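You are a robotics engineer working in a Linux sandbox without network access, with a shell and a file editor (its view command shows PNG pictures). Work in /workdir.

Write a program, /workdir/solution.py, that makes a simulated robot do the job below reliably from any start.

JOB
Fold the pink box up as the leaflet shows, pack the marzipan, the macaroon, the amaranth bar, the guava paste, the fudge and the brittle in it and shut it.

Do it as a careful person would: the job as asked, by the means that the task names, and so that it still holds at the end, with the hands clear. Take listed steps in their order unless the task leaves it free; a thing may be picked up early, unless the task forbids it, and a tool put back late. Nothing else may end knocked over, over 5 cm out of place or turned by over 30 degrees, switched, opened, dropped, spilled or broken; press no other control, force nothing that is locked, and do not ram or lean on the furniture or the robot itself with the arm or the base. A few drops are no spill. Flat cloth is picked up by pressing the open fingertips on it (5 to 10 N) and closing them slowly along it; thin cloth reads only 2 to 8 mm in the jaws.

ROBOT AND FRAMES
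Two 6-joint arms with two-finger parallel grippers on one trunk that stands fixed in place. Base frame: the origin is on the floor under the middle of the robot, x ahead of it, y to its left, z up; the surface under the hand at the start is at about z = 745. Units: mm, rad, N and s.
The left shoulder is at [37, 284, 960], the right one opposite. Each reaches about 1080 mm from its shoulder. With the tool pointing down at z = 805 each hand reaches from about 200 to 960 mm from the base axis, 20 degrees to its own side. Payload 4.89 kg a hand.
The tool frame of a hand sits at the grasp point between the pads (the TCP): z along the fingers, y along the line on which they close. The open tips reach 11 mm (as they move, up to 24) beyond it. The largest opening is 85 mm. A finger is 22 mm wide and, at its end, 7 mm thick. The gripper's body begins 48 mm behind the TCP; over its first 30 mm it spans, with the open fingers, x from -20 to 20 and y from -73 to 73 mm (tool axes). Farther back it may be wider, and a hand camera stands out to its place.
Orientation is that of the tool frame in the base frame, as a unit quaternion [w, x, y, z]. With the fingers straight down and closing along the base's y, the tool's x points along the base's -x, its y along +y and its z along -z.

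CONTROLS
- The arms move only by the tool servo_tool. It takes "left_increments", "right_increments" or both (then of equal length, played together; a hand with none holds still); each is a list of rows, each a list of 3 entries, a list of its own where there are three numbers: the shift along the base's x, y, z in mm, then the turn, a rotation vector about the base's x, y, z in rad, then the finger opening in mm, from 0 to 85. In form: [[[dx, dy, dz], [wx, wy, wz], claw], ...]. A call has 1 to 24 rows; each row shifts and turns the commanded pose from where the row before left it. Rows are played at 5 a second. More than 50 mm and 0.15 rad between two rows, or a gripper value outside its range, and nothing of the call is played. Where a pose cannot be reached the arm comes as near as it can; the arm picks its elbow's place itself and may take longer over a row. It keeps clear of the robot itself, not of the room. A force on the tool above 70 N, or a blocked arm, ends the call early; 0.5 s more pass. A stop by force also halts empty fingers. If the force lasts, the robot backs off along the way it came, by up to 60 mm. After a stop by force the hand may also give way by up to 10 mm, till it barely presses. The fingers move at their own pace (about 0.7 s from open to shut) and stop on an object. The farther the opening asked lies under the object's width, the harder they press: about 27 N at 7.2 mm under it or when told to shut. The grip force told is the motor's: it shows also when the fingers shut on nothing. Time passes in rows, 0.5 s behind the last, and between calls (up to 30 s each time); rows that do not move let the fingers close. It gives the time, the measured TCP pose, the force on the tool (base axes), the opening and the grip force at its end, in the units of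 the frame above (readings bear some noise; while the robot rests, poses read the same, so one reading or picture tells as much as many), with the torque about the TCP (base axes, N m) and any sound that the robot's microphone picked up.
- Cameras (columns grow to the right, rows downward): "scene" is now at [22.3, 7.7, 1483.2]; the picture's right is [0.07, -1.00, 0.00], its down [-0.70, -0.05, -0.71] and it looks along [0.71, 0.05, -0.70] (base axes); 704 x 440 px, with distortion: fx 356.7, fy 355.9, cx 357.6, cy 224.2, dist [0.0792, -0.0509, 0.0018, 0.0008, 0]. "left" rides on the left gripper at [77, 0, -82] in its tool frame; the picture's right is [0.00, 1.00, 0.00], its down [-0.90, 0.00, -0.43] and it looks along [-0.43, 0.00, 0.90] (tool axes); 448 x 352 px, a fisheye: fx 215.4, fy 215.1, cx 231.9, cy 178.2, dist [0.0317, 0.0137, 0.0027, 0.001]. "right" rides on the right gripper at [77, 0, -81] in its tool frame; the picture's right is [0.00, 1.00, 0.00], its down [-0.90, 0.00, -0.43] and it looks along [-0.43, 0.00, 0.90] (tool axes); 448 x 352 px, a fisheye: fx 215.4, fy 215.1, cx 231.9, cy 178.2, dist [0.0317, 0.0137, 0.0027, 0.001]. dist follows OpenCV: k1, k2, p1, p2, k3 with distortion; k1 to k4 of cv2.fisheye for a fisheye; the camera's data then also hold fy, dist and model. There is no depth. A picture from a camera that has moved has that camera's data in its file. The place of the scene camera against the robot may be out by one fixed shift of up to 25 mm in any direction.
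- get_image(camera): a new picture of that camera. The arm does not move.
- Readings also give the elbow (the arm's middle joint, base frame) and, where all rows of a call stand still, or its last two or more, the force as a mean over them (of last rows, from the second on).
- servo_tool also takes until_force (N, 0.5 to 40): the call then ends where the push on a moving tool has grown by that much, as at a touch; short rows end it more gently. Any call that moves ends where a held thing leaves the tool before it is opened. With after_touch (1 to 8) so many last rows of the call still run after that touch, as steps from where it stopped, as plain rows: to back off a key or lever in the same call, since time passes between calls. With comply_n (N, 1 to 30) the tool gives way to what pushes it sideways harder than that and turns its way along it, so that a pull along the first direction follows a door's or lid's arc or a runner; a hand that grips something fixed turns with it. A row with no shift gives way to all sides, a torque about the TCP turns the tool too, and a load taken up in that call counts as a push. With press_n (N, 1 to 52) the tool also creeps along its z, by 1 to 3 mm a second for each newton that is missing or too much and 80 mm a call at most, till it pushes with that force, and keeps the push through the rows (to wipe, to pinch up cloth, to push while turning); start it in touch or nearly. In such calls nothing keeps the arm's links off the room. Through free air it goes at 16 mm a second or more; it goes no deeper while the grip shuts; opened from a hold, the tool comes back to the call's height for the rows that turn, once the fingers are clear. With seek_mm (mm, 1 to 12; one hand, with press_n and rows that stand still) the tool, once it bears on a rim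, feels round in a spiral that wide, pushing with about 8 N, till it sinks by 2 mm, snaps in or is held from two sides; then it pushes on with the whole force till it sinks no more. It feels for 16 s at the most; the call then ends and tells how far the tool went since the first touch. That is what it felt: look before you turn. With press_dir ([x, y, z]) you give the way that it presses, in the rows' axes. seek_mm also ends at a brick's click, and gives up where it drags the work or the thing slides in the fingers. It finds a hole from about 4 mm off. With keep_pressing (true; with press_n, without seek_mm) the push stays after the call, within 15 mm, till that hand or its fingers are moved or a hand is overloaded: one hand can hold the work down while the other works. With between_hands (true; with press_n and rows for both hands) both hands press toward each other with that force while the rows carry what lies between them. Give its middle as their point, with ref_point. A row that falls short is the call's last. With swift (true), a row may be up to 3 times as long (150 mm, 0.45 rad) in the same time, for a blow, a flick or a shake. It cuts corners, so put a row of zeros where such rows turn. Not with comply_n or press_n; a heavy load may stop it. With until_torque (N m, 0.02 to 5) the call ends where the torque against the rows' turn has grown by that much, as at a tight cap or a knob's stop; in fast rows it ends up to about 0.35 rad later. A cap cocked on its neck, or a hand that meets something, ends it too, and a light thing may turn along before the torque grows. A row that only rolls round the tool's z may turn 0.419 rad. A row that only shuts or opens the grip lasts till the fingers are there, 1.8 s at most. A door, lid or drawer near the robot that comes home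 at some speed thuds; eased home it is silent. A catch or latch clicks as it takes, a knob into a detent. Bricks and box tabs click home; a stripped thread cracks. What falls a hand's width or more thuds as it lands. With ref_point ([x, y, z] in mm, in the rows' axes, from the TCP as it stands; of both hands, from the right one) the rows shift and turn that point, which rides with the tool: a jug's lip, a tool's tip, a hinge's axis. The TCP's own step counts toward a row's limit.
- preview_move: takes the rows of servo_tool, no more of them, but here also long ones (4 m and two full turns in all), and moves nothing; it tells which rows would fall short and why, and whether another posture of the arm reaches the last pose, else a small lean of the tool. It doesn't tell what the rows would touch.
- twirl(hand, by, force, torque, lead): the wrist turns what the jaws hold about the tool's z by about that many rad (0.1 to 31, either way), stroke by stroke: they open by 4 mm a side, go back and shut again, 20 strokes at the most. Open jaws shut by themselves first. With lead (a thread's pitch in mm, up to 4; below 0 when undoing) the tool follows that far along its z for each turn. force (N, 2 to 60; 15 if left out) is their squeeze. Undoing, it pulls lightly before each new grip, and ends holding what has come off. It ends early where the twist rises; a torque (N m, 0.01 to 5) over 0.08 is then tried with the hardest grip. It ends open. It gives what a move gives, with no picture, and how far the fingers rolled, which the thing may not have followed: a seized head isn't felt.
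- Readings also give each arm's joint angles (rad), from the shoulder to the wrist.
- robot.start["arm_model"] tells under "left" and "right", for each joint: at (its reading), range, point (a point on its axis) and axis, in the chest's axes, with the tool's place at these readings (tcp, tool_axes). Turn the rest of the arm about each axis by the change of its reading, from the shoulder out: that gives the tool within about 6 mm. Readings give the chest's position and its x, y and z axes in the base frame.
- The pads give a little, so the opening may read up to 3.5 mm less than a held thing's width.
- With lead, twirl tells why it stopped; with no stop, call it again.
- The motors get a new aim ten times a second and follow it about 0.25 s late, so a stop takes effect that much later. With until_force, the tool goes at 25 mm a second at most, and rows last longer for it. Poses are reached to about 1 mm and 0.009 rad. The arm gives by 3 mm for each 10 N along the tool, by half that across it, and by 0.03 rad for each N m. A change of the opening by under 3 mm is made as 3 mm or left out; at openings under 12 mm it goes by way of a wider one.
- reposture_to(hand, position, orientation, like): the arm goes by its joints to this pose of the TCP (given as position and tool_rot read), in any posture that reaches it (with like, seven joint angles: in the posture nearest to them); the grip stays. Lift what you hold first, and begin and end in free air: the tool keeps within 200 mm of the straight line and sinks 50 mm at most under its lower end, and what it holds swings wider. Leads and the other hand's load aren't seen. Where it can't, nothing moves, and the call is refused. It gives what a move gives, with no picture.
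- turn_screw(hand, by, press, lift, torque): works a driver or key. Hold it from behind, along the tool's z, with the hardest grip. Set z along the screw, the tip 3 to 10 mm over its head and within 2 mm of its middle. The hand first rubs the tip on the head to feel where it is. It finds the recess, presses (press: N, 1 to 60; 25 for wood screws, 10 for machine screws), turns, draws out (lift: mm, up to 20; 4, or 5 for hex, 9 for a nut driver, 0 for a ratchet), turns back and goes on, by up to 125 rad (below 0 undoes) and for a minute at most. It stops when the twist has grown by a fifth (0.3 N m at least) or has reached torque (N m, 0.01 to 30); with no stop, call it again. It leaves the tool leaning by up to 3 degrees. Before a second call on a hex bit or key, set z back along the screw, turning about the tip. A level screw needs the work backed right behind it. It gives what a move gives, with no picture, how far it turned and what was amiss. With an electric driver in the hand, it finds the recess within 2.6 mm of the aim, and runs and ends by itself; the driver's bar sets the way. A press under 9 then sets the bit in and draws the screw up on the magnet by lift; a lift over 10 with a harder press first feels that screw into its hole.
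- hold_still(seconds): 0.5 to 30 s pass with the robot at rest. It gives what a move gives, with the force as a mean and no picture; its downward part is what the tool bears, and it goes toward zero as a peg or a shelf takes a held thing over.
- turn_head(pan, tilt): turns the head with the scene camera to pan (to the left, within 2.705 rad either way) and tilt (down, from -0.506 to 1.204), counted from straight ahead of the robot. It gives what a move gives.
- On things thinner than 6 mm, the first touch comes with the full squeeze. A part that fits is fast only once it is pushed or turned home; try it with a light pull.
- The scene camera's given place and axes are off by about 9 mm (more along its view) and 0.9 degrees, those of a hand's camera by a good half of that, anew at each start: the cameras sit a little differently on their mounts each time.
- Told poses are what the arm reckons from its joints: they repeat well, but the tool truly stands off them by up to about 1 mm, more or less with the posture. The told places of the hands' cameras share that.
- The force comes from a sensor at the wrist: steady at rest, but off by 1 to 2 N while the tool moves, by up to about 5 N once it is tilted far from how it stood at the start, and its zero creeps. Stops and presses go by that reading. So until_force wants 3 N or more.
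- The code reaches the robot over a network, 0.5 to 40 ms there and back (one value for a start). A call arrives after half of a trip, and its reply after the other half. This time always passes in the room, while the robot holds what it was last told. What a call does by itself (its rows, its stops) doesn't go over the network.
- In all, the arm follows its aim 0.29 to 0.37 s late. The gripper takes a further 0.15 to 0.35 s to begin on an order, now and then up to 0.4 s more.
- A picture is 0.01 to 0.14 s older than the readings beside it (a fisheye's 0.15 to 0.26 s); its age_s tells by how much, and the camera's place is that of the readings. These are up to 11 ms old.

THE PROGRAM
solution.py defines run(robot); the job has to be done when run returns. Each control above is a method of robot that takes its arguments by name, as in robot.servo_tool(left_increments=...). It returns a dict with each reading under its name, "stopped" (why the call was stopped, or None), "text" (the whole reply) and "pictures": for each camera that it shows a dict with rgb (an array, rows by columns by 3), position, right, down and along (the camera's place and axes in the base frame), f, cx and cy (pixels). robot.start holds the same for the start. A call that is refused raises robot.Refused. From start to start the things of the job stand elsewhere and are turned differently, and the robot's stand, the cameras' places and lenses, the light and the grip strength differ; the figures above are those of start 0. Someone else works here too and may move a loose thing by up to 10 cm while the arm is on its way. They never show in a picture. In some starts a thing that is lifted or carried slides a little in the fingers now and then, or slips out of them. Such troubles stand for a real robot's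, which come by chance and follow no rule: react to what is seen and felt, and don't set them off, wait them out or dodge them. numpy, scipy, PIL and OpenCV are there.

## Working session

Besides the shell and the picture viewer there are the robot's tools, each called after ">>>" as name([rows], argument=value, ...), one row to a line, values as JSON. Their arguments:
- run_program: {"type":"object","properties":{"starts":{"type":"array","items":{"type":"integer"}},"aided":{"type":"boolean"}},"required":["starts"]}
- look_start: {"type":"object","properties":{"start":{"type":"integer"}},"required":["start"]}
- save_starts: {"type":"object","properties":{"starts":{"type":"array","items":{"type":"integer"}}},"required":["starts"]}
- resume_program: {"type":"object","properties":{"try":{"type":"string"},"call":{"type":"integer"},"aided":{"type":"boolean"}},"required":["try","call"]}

Start 0 reads:
t: 0.0
left_position: [624.2, 188.2, 1006.9]
left_tool_rot: [0.0, 0.0, 1.0, 0.0]
left_force: [0.0, 0.0, 0.0]
left_moment: [0.0, 0.0, 0.0]
left_finger_gap: 85.3
left_finger_force: 0.1
left_joint angles: [0.168, 0.29, 0.0, 1.587, 1.876, 1.571, 0.169]
left_elbow: [178.9, 393.0, 1367.0]
right_position: [591.0, -324.1, 1007.8]
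right_tool_rot: [0.0, 0.0, 1.0, 0.0]
right_force: [0.0, 0.0, 0.0]
right_moment: [0.0, 0.0, 0.0]
right_finger_gap: 85.3
right_finger_force: 0.0
right_joint angles: [-0.072, 0.126, 0.0, 1.789, 1.915, 1.571, -0.072]
right_elbow: [114.0, -417.1, 1382.1]
chest position: [-0.0, -0.1, 960.2]
chest axes: [[1.0, 0.0, 0.0], [0.0, 1.0, 0.0], [0.0, 0.0, 1.0]]
head pan, tilt: [0.072, 0.777]
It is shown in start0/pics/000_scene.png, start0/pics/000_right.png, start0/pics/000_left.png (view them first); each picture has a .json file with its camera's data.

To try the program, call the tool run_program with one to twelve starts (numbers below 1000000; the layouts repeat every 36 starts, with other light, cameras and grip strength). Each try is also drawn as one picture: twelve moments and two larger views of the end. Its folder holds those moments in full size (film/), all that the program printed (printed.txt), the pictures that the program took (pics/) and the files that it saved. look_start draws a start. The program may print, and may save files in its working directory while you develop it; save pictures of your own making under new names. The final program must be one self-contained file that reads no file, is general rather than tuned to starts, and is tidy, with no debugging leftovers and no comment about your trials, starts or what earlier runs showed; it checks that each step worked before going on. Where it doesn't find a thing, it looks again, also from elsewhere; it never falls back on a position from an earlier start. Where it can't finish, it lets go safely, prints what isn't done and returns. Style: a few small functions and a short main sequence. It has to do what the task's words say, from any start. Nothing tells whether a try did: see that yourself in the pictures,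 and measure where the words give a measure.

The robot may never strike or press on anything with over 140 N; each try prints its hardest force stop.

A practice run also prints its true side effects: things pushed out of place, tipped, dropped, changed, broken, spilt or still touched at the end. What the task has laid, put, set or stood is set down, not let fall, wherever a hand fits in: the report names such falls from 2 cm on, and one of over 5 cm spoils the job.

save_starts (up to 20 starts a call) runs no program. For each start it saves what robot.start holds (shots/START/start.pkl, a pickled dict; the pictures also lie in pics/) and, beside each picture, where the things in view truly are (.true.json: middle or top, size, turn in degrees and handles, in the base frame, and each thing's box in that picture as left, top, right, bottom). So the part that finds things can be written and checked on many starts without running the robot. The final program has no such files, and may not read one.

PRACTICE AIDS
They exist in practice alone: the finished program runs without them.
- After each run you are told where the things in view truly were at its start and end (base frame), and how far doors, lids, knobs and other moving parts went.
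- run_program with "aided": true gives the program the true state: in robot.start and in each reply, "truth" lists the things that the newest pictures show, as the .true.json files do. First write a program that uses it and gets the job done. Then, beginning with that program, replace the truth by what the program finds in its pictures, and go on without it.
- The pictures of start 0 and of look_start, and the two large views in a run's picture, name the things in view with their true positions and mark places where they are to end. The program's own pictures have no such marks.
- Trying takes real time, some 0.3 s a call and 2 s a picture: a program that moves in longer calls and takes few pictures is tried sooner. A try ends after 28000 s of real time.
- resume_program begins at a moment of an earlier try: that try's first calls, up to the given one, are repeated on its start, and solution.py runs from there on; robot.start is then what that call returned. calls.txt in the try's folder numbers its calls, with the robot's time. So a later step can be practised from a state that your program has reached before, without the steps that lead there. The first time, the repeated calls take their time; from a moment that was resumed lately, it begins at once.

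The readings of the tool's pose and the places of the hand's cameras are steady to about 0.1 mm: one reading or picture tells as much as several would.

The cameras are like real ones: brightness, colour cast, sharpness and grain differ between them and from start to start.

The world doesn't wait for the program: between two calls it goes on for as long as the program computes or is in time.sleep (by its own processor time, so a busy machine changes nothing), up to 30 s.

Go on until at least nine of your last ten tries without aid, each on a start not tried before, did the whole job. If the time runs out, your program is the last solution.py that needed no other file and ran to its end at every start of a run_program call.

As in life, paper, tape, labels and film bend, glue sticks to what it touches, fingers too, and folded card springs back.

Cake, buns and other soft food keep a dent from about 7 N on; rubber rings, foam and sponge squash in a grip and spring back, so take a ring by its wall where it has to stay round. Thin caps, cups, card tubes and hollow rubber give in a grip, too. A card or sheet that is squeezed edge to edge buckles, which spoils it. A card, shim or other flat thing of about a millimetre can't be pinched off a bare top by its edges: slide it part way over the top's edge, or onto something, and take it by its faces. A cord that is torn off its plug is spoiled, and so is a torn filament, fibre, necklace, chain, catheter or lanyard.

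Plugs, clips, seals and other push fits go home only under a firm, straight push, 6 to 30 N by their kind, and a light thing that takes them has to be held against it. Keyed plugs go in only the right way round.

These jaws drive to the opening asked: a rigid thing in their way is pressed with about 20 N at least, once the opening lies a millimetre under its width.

```bash
cd /workdir; ls -laR . | head -50; cat start0/pics/*.json; nproc; free -g; python3 -V
```

```text
.:
total 16
drwxr-xr-x  4 agent agent 4096 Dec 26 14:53 .
drwxr-xr-x 22 root  root  4096 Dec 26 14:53 ..
drwxr-xr-x  2 agent agent 4096 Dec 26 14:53 pics
drwxr-xr-x  3 agent agent 4096 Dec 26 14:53 start0

./pics:
total 8
drwxr-xr-x 2 agent agent 4096 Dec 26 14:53 .
drwxr-xr-x 4 agent agent 4096 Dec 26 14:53 ..

./start0:
total 12
drwxr-xr-x 3 agent agent 4096 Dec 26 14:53 .
drwxr-xr-x 4 agent agent 4096 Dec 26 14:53 ..
drwxr-xr-x 2 agent agent 4096 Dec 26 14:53 pics

./start0/pics:
total 1088
drwxr-xr-x 2 agent agent   4096 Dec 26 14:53 .
drwxr-xr-x 3 agent agent   4096 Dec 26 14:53 ..
-rw-r--r-- 1 agent agent    264 Jan  1  1970 000_left.json
-rw-r--r-- 1 agent agent 273676 Jan  1  1970 000_left.png
-rw-r--r-- 1 agent agent    268 Jan  1  1970 000_right.json
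-rw-r--r-- 1 agent agent 292377 Jan  1  1970 000_right.png
-rw-r--r-- 1 agent agent    271 Jan  1  1970 000_scene.json
-rw-r--r-- 1 agent agent 523048 Jan  1  1970 000_scene.png
{"position": [547.2, 188.2, 1088.4], "right": [-0.0006, 1.0, 0.0009], "down": [0.903, 0.0002, 0.4296], "along": [0.4296, 0.0011, -0.903], "f": 215.4, "cx": 231.9, "cy": 178.2, "fy": 215.1, "dist": [0.0317, 0.0137, 0.0027, 0.001], "model": "fisheye", "age_s": 0.19}{"position": [514.2, -324.3, 1088.7], "right": [-0.0007, 1.0, 0.0005], "down": [0.9025, 0.0004, 0.4307], "along": [0.4307, 0.0007, -0.9025], "f": 215.4, "cx": 231.9, "cy": 178.2, "fy": 215.1, "dist": [0.0317, 0.0137, 0.0027, 0.001], "model": "fisheye", "age_s": 0.169}{"position": [22.3, 7.7, 1483.2], "right": [0.0712, -0.9975, 0.0], "down": [-0.6997, -0.0499, -0.7126], "along": [0.7108, 0.0507, -0.7015], "f": 356.7, "cx": 357.6, "cy": 224.2, "fy": 355.9, "dist": [0.0792, -0.0509, 0.0018, 0.0008, 0], "model": "radial", "age_s": 0.025}2
               total        used        free      shared  buff/cache   available
Mem:               3           0           3           0           0           3
Swap:              0           0           0
Python 3.13.15
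```

View /workdir/start0/pics/000_scene.png

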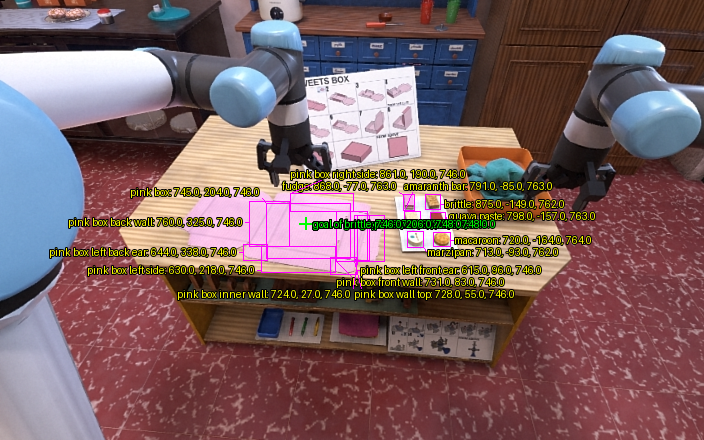

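View /workdir/start0/pics/000_left.png

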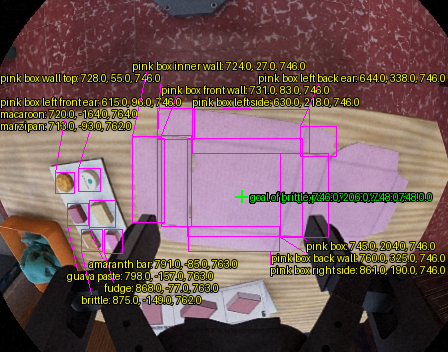

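View /workdir/start0/pics/000_right.png

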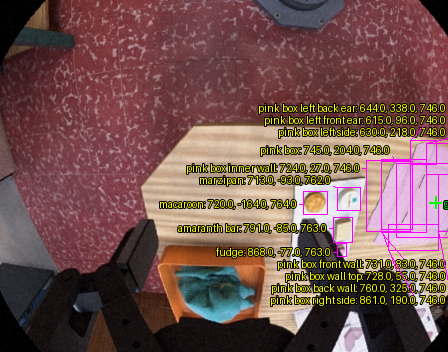

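>>> save_starts(starts=[0,1,2,3,4,5,6,7,8,9,10,11,12,13,14,15,16,17])

```text
shots/0: start.pkl, pics/000_scene.true.json, pics/000_right.true.json, pics/000_left.true.json
shots/1: start.pkl, pics/000_scene.true.json, pics/000_right.true.json, pics/000_left.true.json
shots/2: start.pkl, pics/000_scene.true.json, pics/000_right.true.json, pics/000_left.true.json
shots/3: start.pkl, pics/000_scene.true.json, pics/000_right.true.json, pics/000_left.true.json
shots/4: start.pkl, pics/000_scene.true.json, pics/000_right.true.json, pics/000_left.true.json
shots/5: start.pkl, pics/000_scene.true.json, pics/000_right.true.json, pics/000_left.true.json
shots/6: start.pkl, pics/000_scene.true.json, pics/000_right.true.json, pics/000_left.true.json
shots/7: start.pkl, pics/000_scene.true.json, pics/000_right.true.json, pics/000_left.true.json
shots/8: start.pkl, pics/000_scene.true.json, pics/000_right.true.json, pics/000_left.true.json
shots/9: start.pkl, pics/000_scene.true.json, pics/000_right.true.json, pics/000_left.true.json
shots/10: start.pkl, pics/000_scene.true.json, pics/000_right.true.json, pics/000_left.true.json
shots/11: start.pkl, pics/000_scene.true.json, pics/000_right.true.json, pics/000_left.true.json
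shots/12: start.pkl, pics/000_scene.true.json, pics/000_right.true.json, pics/000_left.true.json
shots/13: start.pkl, pics/000_scene.true.json, pics/000_right.true.json, pics/000_left.true.json
shots/14: start.pkl, pics/000_scene.true.json, pics/000_right.true.json, pics/000_left.true.json
shots/15: start.pkl, pics/000_scene.true.json, pics/000_right.true.json, pics/000_left.true.json
shots/16: start.pkl, pics/000_scene.true.json, pics/000_right.true.json, pics/000_left.true.json
shots/17: start.pkl, pics/000_scene.true.json, pics/000_right.true.json, pics/000_left.true.json
```

```bash
cd /workdir; ls shots/0 shots/0/pics; cat shots/0/pics/000_scene.true.json; echo; python3 -c "
import pickle
s=pickle.load(open('shots/0/start.pkl','rb'))
for k,v in s.items():
    if k=='pictures':
        for c,p in v.items(): print(c,{a:(b if a!='rgb' else b.shape) for a,b in p.items()})
    else: print(k,':',v)
"; pip list 2>/dev/null
```

```text
shots/0:
pics
start.pkl

shots/0/pics:
000_left.json
000_left.png
000_left.true.json
000_right.json
000_right.png
000_right.true.json
000_scene.json
000_scene.png
000_scene.true.json
{"time_s": 0.0, "things": [{"name": "pink box", "centre": [745.0, 204.0, 746.0], "size": [183.0, 193.0, 3.0], "yaw": -7.0, "tilt": 0, "foot_top_z": [745.0, 748.0], "box": [266, 203, 350, 258]}, {"name": "marzipan", "centre": [713.0, -93.0, 762.0], "size": [43.0, 43.0, 17.0], "yaw": 10.0, "tilt": 0, "foot_top_z": [754.0, 771.0], "box": [407, 231, 423, 247]}, {"name": "pink box inside", "top": [746.0, 206.0, 748.0], "size": [156.0, 156.0], "yaw": -7.0}, {"name": "macaroon", "centre": [720.0, -164.0, 764.0], "size": [43.0, 43.0, 20.0], "yaw": 3.0, "tilt": 0, "foot_top_z": [754.0, 774.0], "box": [433, 232, 450, 246]}, {"name": "amaranth bar", "centre": [791.0, -85.0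, 763.0], "size": [50.0, 34.0, 18.0], "yaw": 12.0, "tilt": 0, "foot_top_z": [754.0, 772.0], "box": [404, 211, 420, 227]}, {"name": "guava paste", "centre": [798.0, -157.0, 763.0], "size": [42.0, 32.0, 19.0], "yaw": 10.0, "tilt": 0, "foot_top_z": [754.0, 773.0], "box": [430, 212, 445, 226]}, {"name": "fudge", "centre": [868.0, -77.0, 763.0], "size": [52.0, 28.0, 19.0], "yaw": 3.0, "tilt": 0, "foot_top_z": [754.0, 773.0], "box": [403, 194, 414, 210]}, {"name": "brittle", "centre": [875.0, -149.0, 762.0], "size": [50.0, 32.0, 17.0], "yaw": 12.0, "tilt": 0, "foot_top_z": [754.0, 771.0], "box": [425, 194, 440, 209]}, {"name": "pink box left side", "centre": [630.0, 218.0, 746.0], "moves": "turns", "axis": [0.12, 0.99, 0.0], "pivot": [655.0, 215.0, 746.0], "now": 0.0, "shut_open": [90.0, 0.0], "box": [261, 246, 335, 272]}, {"name": "pink box left front ear", "centre": [615.0, 96.0, 746.0], "handles": [[623.0, 72.0, 746.0]], "moves": "turns", "axis": [-0.99, 0.12, 0.0], "pivot": [618.0, 125.0, 746.0], "now": -0.0, "shut_open": [90.0, 0.0], "box": [330, 257, 356, 274]}, {"name": "pink box front wall", "centre": [731.0, 83.0, 746.0], "moves": "turns", "axis": [-0.99, 0.12, 0.0], "pivot": [734.0, 108.0, 746.0], "now": -0.0, "shut_open": [90.0, 0.0], "box": [336, 211, 367, 261]}, {"name": "pink box left back ear", "centre": [644.0, 338.0, 746.0], "handles": [[657.0, 358.0, 746.0]], "moves": "turns", "axis": [0.99, -0.12, 0.0], "pivot": [640.0, 310.0, 746.0], "now": 0.0, "shut_open": [90.0, 0.0], "box": [243, 244, 267, 260]}, {"name": "pink box wall top", "centre": [728.0, 55.0, 746.0], "moves": "turns", "axis": [-0.99, 0.12, 0.0], "pivot": [728.0, 58.0, 746.0], "now": -0.0, "shut_open": [90.0, 0.0], "box": [354, 215, 369, 260]}, {"name": "pink box inner wall", "centre": [724.0, 27.0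, 746.0], "handles": [[722.0, 11.0, 746.0]], "moves": "turns", "axis": [-0.99, 0.12, 0.0], "pivot": [727.0, 52.0, 746.0], "now": 0.0, "shut_open": [90.0, 0.0], "box": [357, 215, 384, 261]}, {"name": "pink box back wall", "centre": [760.0, 325.0, 746.0], "moves": "turns", "axis": [0.99, -0.12, 0.0], "pivot": [757.0, 300.0, 746.0], "now": -0.0, "shut_open": [90.0, 0.0], "box": [249, 201, 289, 246]}, {"name": "pink box right side", "centre": [861.0, 190.0, 746.0], "moves": "turns", "axis": [-0.12, -0.99, 0.0], "pivot": [836.0, 193.0, 746.0], "now": 0.0, "shut_open": [90.0, 0.0], "box": [290, 193, 353, 211]}]}
stopped : None
text : t: 0.0
left_position: [624.2, 188.2, 1006.9]
left_tool_rot: [0.0, 0.0, 1.0, 0.0]
left_force: [0.0, 0.0, 0.0]
left_moment: [0.0, 0.0, 0.0]
left_finger_gap: 85.3
left_finger_force: 0.1
left_joint angles: [0.168, 0.29, 0.0, 1.587, 1.876, 1.571, 0.169]
left_elbow: [178.9, 393.0, 1367.0]
right_position: [591.0, -324.1, 1007.8]
right_tool_rot: [0.0, 0.0, 1.0, 0.0]
right_force: [0.0, 0.0, 0.0]
right_moment: [0.0, 0.0, 0.0]
right_finger_gap: 85.3
right_finger_force: 0.0
right_joint angles: [-0.072, 0.126, 0.0, 1.789, 1.915, 1.571, -0.072]
right_elbow: [114.0, -417.1, 1382.1]
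chest position: [-0.0, -0.1, 960.2]
chest axes: [[1.0, 0.0, 0.0], [0.0, 1.0, 0.0], [0.0, 0.0, 1.0]]
head pan, tilt: [0.072, 0.777]
t : 0.0
left_position : [624.2, 188.2, 1006.9]
left_tool_rot : [0.0, 0.0, 1.0, 0.0]
left_force : [0.0, 0.0, 0.0]
left_moment : [0.0, 0.0, 0.0]
left_finger_gap : 85.3
left_finger_force : 0.1
left_joint angles : [0.168, 0.29, 0.0, 1.587, 1.876, 1.571, 0.169]
left_elbow : [178.9, 393.0, 1367.0]
right_position : [591.0, -324.1, 1007.8]
right_tool_rot : [0.0, 0.0, 1.0, 0.0]
right_force : [0.0, 0.0, 0.0]
right_moment : [0.0, 0.0, 0.0]
right_finger_gap : 85.3
right_finger_force : 0.0
right_joint angles : [-0.072, 0.126, 0.0, 1.789, 1.915, 1.571, -0.072]
right_elbow : [114.0, -417.1, 1382.1]
chest position : [-0.0, -0.1, 960.2]
chest axes : [[1.0, 0.0, 0.0], [0.0, 1.0, 0.0], [0.0, 0.0, 1.0]]
head pan, tilt : [0.072, 0.777]
scene {'position': array([  22.3,    7.7, 1483.2]), 'right': array([ 0.0712, -0.9975,  0.    ]), 'down': array([-0.6997, -0.0499, -0.7126]), 'along': array([ 0.7108,  0.0507, -0.7015]), 'f': 356.7, 'cx': 357.6, 'cy': 224.2, 'fy': 355.9, 'dist': array([ 0.0792, -0.0509,  0.0018,  0.0008,  0.    ]), 'model': 'radial', 'age_s': 0.025, 'rgb': (440, 704, 3)}
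right {'position': array([ 514.2, -324.3, 1088.7]), 'right': array([-7.e-04,  1.e+00,  5.e-04]), 'down': array([9.025e-01, 4.000e-04, 4.307e-01]), 'along': array([ 4.307e-01,  7.000e-04, -9.025e-01]), 'f': 215.4, 'cx': 231.9, 'cy': 178.2, 'fy': 215.1, 'dist': array([0.0317, 0.0137, 0.0027, 0.001 ]), 'model': 'fisheye', 'age_s': 0.169, 'rgb': (352, 448, 3)}
left {'position': array([ 547.2,  188.2, 1088.4]), 'right': array([-6.e-04,  1.e+00,  9.e-04]), 'down': array([9.030e-01, 2.000e-04, 4.296e-01]), 'along': array([ 0.4296,  0.0011, -0.903 ]), 'f': 215.4, 'cx': 231.9, 'cy': 178.2, 'fy': 215.1, 'dist': array([0.0317, 0.0137, 0.0027, 0.001 ]), 'model': 'fisheye', 'age_s': 0.19, 'rgb': (352, 448, 3)}
arm_model : {'left': {'at': [0.16842, 0.29025, 0.0, 1.58685, 1.87658, 1.5708, 0.16842], 'range': [[-2.96706, 2.96706], [-1.65806, 1.95477], [0.0, 0.0], [0.03491, 2.86234], [-1.15192, 4.76475], [-2.96706, 2.96706], [-3.05433, 3.05433]], 'point': [[60.0, 420.0, 0.0], [36.9, 284.0, 0.0], [36.9, 284.0, 0.0], [178.8, 392.7, 407.2], [547.2, 330.1, 289.0], [525.9, 204.9, 289.0], [624.4, 188.1, 188.9]], 'axis': [[0.0, 0.0, -1.0], [0.1676, 0.9859, 0.0], [0.0, 0.0, 0.0], [0.1676, 0.9859, 0.0], [-0.1676, -0.9859, 0.0], [0.9859, -0.1676, -0.0007], [0.0007, -0.0001, 1.0]], 'slides': [False, False, False, False, False, False, False], 'tcp': [624.4, 188.1, 46.9], 'tool_axes': [[-1.0, 0.0, 0.0007], [0.0, 1.0, 0.0001], [-0.0007, 0.0001, -1.0]]}, 'right': {'at': [-0.07208, 0.12549, 0.0, 1.78809, 1.9141, 1.57115, -0.07226], 'range': [[-2.96706, 2.96706], [-1.65806, 1.95477], [0.0, 0.0], [0.03491, 2.86234], [-1.15192, 4.76475], [-2.96706, 2.96706], [-3.05433, 3.05433]], 'point': [[60.0, -420.0, 0.0], [70.0, -282.4, 0.0], [70.0, -282.4, 0.0], [113.6, -416.9, 421.7], [481.8, -443.5, 289.9], [491.0,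 -316.8, 289.9], [590.7, -324.1, 189.9]], 'axis': [[0.0, 0.0, 1.0], [0.0721, 0.9974, 0.0], [0.0, 0.0, 0.0], [0.0721, 0.9974, 0.0], [-0.0721, -0.9974, 0.0], [-0.9974, 0.0721, -0.0004], [0.0003, -0.0004, -1.0]], 'slides': [False, False, False, False, False, False, False], 'tcp': [590.8, -324.1, 47.9], 'tool_axes': [[-1.0, 0.0, -0.0003], [0.0, 1.0, -0.0004], [0.0003, -0.0004, -1.0]]}}
```

>>> save_starts(starts=[18,19,20,21,22,23,24,25,26,27,28,29,30,31,32,33,34,35])

```text
shots/18: start.pkl, pics/000_scene.true.json, pics/000_right.true.json, pics/000_left.true.json
shots/19: start.pkl, pics/000_scene.true.json, pics/000_right.true.json, pics/000_left.true.json
shots/20: start.pkl, pics/000_scene.true.json, pics/000_right.true.json, pics/000_left.true.json
shots/21: start.pkl, pics/000_scene.true.json, pics/000_right.true.json, pics/000_left.true.json
shots/22: start.pkl, pics/000_scene.true.json, pics/000_right.true.json, pics/000_left.true.json
shots/23: start.pkl, pics/000_scene.true.json, pics/000_right.true.json, pics/000_left.true.json
shots/24: start.pkl, pics/000_scene.true.json, pics/000_right.true.json, pics/000_left.true.json
shots/25: start.pkl, pics/000_scene.true.json, pics/000_right.true.json, pics/000_left.true.json
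shots/26: start.pkl, pics/000_scene.true.json, pics/000_right.true.json, pics/000_left.true.json
shots/27: start.pkl, pics/000_scene.true.json, pics/000_right.true.json, pics/000_left.true.json
shots/28: start.pkl, pics/000_scene.true.json, pics/000_right.true.json, pics/000_left.true.json
shots/29: start.pkl, pics/000_scene.true.json, pics/000_right.true.json, pics/000_left.true.json
shots/30: start.pkl, pics/000_scene.true.json, pics/000_right.true.json, pics/000_left.true.json
shots/31: start.pkl, pics/000_scene.true.json, pics/000_right.true.json, pics/000_left.true.json
shots/32: start.pkl, pics/000_scene.true.json, pics/000_right.true.json, pics/000_left.true.json
shots/33: start.pkl, pics/000_scene.true.json, pics/000_right.true.json, pics/000_left.true.json
shots/34: start.pkl, pics/000_scene.true.json, pics/000_right.true.json, pics/000_left.true.json
shots/35: start.pkl, pics/000_scene.true.json, pics/000_right.true.json, pics/000_left.true.json
```

```bash
cd /workdir; mkdir -p view; cat > tools.py <<'E'
import numpy as np, pickle, json, cv2
from PIL import Image, ImageDraw
def load(s): return pickle.load(open(f'/workdir/shots/{s}/start.pkl','rb'))
def truth(s,c='scene'): return json.load(open(f'/workdir/shots/{s}/pics/000_{c}.true.json'))['things']
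def sheet(ims,cols,path,labels=None):
    h=max(i.shape[0] for i in ims); w=max(i.shape[1] for i in ims)
    rows=(len(ims)+cols-1)//cols
    out=np.zeros((rows*h,cols*w,3),np.uint8)
    for k,i in enumerate(ims):
        r,c=divmod(k,cols); out[r*h:r*h+i.shape[0],c*w:c*w+i.shape[1]]=i
        if labels: cv2.putText(out,str(labels[k]),(c*w+4,r*h+16),cv2.FONT_HERSHEY_SIMPLEX,0.55,(255,255,0),2)
    Image.fromarray(out).save(path)
def up(i,k): return cv2.resize(i,None,fx=k,fy=k,interpolation=cv2.INTER_CUBIC)
E
python3 -c "
from tools import *
ims=[load(s)['pictures']['scene']['rgb'][40:340,130:600] for s in range(36)]
sheet(ims[:12],3,'view/a.png',range(12)); sheet(ims[12:24],3,'view/b.png',range(12,24)); sheet(ims[24:],3,'view/c.png',range(24,36))
for s in range(36):
    t={x['name']:x for x in truth(s)}
    b=t.get('pink box'); st=load(s)
    print(s,b and (b['centre'],b['size'],b['yaw']), [ (n[:4],t[n]['centre'][:2]) for n in t if 'box' not in n][:3], st['left_position'],st['right_position'])
"
```

```text
0 ([745.0, 204.0, 746.0], [183.0, 193.0, 3.0], -7.0) [('marz', [713.0, -93.0]), ('maca', [720.0, -164.0]), ('amar', [791.0, -85.0])] [624.2, 188.2, 1006.9] [591.0, -324.1, 1007.8]
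1 ([820.0, 251.0, 746.0], [183.0, 193.0, 3.0], 11.0) [('marz', [823.0, -180.0]), ('maca', [848.0, -113.0]), ('amar', [750.0, -154.0])] [614.9, 276.1, 1055.5] [559.9, -227.0, 987.8]
2 ([844.0, 224.0, 746.0], [183.0, 193.0, 3.0], 16.0) [('marz', [870.0, -107.0]), ('maca', [805.0, -76.0]), ('amar', [837.0, -177.0])] [533.1, 172.6, 985.5] [678.0, -365.0, 1039.6]
3 ([824.0, 229.0, 746.0], [183.0, 193.0, 3.0], -5.0) [('marz', [856.0, -78.0]), ('maca', [846.0, -150.0]), ('amar', [933.0, -88.0])] [651.2, 290.1, 1057.6] [672.7, -312.1, 1026.9]
4 ([794.0, 209.0, 746.0], [183.0, 193.0, 3.0], -13.0) [('marz', [719.0, -69.0]), ('maca', [707.0, -140.0]), ('amar', [796.0, -82.0])] [533.4, 173.0, 1084.9] [683.8, -267.3, 1002.9]
5 ([730.0, 310.0, 746.0], [183.0, 193.0, 3.0], -28.0) [('marz', [840.0, 6.0]), ('maca', [847.0, -65.0]), ('amar', [917.0, 14.0])] [645.6, 439.5, 1010.9] [592.9, -169.2, 1068.3]
6 ([822.0, 276.0, 746.0], [183.0, 193.0, 3.0], -9.0) [('marz', [828.0, -149.0]), ('maca', [830.0, -77.0]), ('amar', [750.0, -147.0])] [713.9, 304.3, 1013.7] [715.7, -260.3, 989.1]
7 ([824.0, 221.0, 746.0], [183.0, 193.0, 3.0], -17.0) [('marz', [804.0, -101.0]), ('maca', [798.0, -172.0]), ('amar', [882.0, -107.0])] [604.8, 185.8, 996.2] [503.1, -246.5, 1082.0]
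8 ([821.0, 225.0, 746.0], [183.0, 193.0, 3.0], 4.0) [('marz', [801.0, -67.0]), ('maca', [799.0, -139.0]), ('amar', [879.0, -70.0])] [581.5, 199.9, 1032.5] [689.6, -381.0, 1057.9]
9 ([838.0, 219.0, 746.0], [183.0, 193.0, 3.0], -17.0) [('marz', [742.0, -111.0]), ('maca', [754.0, -182.0]), ('amar', [819.0, -99.0])] [641.7, 303.4, 1031.1] [501.4, -251.3, 1068.5]
10 ([782.0, 226.0, 746.0], [183.0, 193.0, 3.0], -12.0) [('marz', [922.0, -164.0]), ('maca', [920.0, -92.0]), ('amar', [845.0, -167.0])] [551.3, 242.7, 983.4] [513.8, -313.8, 1058.0]
11 ([752.0, 199.0, 746.0], [183.0, 193.0, 3.0], -8.0) [('marz', [749.0, -82.0]), ('maca', [745.0, -153.0]), ('amar', [827.0, -86.0])] [541.2, 242.3, 1007.7] [609.9, -331.4, 1066.1]
12 ([744.0, 268.0, 746.0], [183.0, 193.0, 3.0], -31.0) [('marz', [740.0, -75.0]), ('maca', [668.0, -79.0]), ('amar', [744.0, -153.0])] [655.8, 318.6, 999.5] [656.4, -331.0, 1044.8]
13 ([774.0, 250.0, 746.0], [183.0, 193.0, 3.0], 1.0) [('marz', [775.0, -104.0]), ('maca', [771.0, -176.0]), ('amar', [853.0, -108.0])] [592.8, 237.0, 1060.2] [710.3, -265.6, 988.5]
14 ([779.0, 206.0, 746.0], [183.0, 193.0, 3.0], -3.0) [('marz', [780.0, -182.0]), ('maca', [792.0, -111.0]), ('amar', [703.0, -168.0])] [588.0, 265.5, 1037.2] [674.1, -370.4, 995.5]
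15 ([778.0, 322.0, 746.0], [183.0, 193.0, 3.0], -18.0) [('marz', [713.0, -18.0]), ('maca', [646.0, -42.0]), ('amar', [740.0, -91.0])] [569.1, 310.0, 983.8] [626.6, -297.6, 1038.2]
16 ([792.0, 310.0, 746.0], [183.0, 193.0, 3.0], -30.0) [('marz', [724.0, -7.0]), ('maca', [734.0, -78.0]), ('amar', [801.0, 5.0])] [584.5, 328.8, 1049.3] [548.9, -113.6, 1016.8]
17 ([739.0, 234.0, 746.0], [183.0, 193.0, 3.0], 5.0) [('marz', [780.0, -165.0]), ('maca', [787.0, -237.0]), ('amar', [857.0, -157.0])] [573.7, 201.9, 1032.7] [493.6, -265.9, 1086.3]
18 ([755.0, 228.0, 746.0], [183.0, 193.0, 3.0], 5.0) [('marz', [940.0, -172.0]), ('maca', [943.0, -101.0]), ('amar', [862.0, -170.0])] [587.1, 295.3, 1021.1] [525.3, -289.3, 1031.7]
19 ([835.0, 201.0, 746.0], [183.0, 193.0, 3.0], -8.0) [('marz', [813.0, -61.0]), ('maca', [806.0, -133.0]), ('amar', [891.0, -69.0])] [510.4, 231.5, 1068.2] [701.7, -395.9, 1037.2]
20 ([846.0, 344.0, 746.0], [183.0, 193.0, 3.0], -17.0) [('marz', [651.0, -12.0]), ('maca', [673.0, -80.0]), ('amar', [725.0, 13.0])] [644.5, 307.1, 1084.9] [690.4, -276.7, 1026.3]
21 ([859.0, 337.0, 746.0], [183.0, 193.0, 3.0], 1.0) [('marz', [757.0, -142.0]), ('maca', [828.0, -133.0]), ('amar', [747.0, -65.0])] [671.9, 301.9, 1027.8] [620.4, -182.5, 1081.3]
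22 ([823.0, 247.0, 746.0], [183.0, 193.0, 3.0], 7.0) [('marz', [771.0, -119.0]), ('maca', [770.0, -191.0]), ('amar', [849.0, -120.0])] [673.2, 208.9, 1035.0] [647.6, -282.8, 1076.2]
23 ([792.0, 276.0, 746.0], [183.0, 193.0, 3.0], 33.0) [('marz', [840.0, -96.0]), ('maca', [829.0, -25.0]), ('amar', [763.0, -108.0])] [667.8, 382.6, 981.6] [539.8, -150.8, 1083.9]
24 ([783.0, 212.0, 746.0], [183.0, 193.0, 3.0], -10.0) [('marz', [947.0, -134.0]), ('maca', [931.0, -64.0]), ('amar', [871.0, -151.0])] [565.2, 185.8, 979.7] [652.6, -314.8, 991.9]
25 ([814.0, 228.0, 746.0], [183.0, 193.0, 3.0], 24.0) [('marz', [766.0, -121.0]), ('maca', [779.0, -192.0]), ('amar', [843.0, -108.0])] [517.8, 215.2, 1035.7] [521.5, -204.8, 1074.4]
26 ([856.0, 157.0, 746.0], [183.0, 193.0, 3.0], 24.0) [('marz', [767.0, -123.0]), ('maca', [767.0, -195.0]), ('amar', [845.0, -122.0])] [580.5, 203.9, 1045.0] [637.1, -349.0, 1006.0]
27 ([810.0, 300.0, 746.0], [183.0, 193.0, 3.0], 21.0) [('marz', [875.0, -138.0]), ('maca', [890.0, -68.0]), ('amar', [799.0, -122.0])] [610.0, 351.3, 1083.8] [681.9, -320.8, 992.5]
28 ([791.0, 246.0, 746.0], [183.0, 193.0, 3.0], 11.0) [('marz', [775.0, -41.0]), ('maca', [704.0, -54.0]), ('amar', [789.0, -117.0])] [713.9, 344.2, 991.0] [594.2, -207.5, 1059.1]
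29 ([861.0, 243.0, 746.0], [183.0, 193.0, 3.0], 6.0) [('marz', [754.0, -282.0]), ('maca', [819.0, -251.0]), ('amar', [721.0, -212.0])] [631.3, 131.6, 987.3] [507.0, -239.2, 1066.9]
30 ([789.0, 146.0, 746.0], [183.0, 193.0, 3.0], -30.0) [('marz', [785.0, -156.0]), ('maca', [792.0, -228.0]), ('amar', [862.0, -149.0])] [545.4, 130.0, 1011.6] [674.5, -357.5, 1025.0]
31 ([744.0, 196.0, 746.0], [183.0, 193.0, 3.0], 28.0) [('marz', [868.0, -207.0]), ('maca', [864.0, -279.0]), ('amar', [946.0, -212.0])] [617.1, 154.1, 1037.8] [574.9, -314.5, 1056.8]
32 ([861.0, 208.0, 746.0], [183.0, 193.0, 3.0], 31.0) [('marz', [899.0, -149.0]), ('maca', [881.0, -80.0]), ('amar', [823.0, -169.0])] [615.3, 174.2, 1013.2] [635.3, -361.3, 1023.6]
33 ([812.0, 199.0, 746.0], [183.0, 193.0, 3.0], 3.0) [('marz', [875.0, -142.0]), ('maca', [853.0, -74.0]), ('amar', [801.0, -167.0])] [713.8, 262.3, 1003.1] [601.8, -217.7, 983.9]
34 ([800.0, 268.0, 746.0], [183.0, 193.0, 3.0], 29.0) [('marz', [783.0, -117.0]), ('maca', [803.0, -186.0]), ('amar', [858.0, -95.0])] [599.6, 247.5, 1027.0] [653.9, -245.0, 982.4]
35 ([799.0, 336.0, 746.0], [183.0, 193.0, 3.0], 9.0) [('marz', [747.0, 0.0]), ('maca', [755.0, -71.0]), ('amar', [824.0, 9.0])] [579.1, 259.1, 1029.9] [547.4, -118.0, 1085.4]
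```

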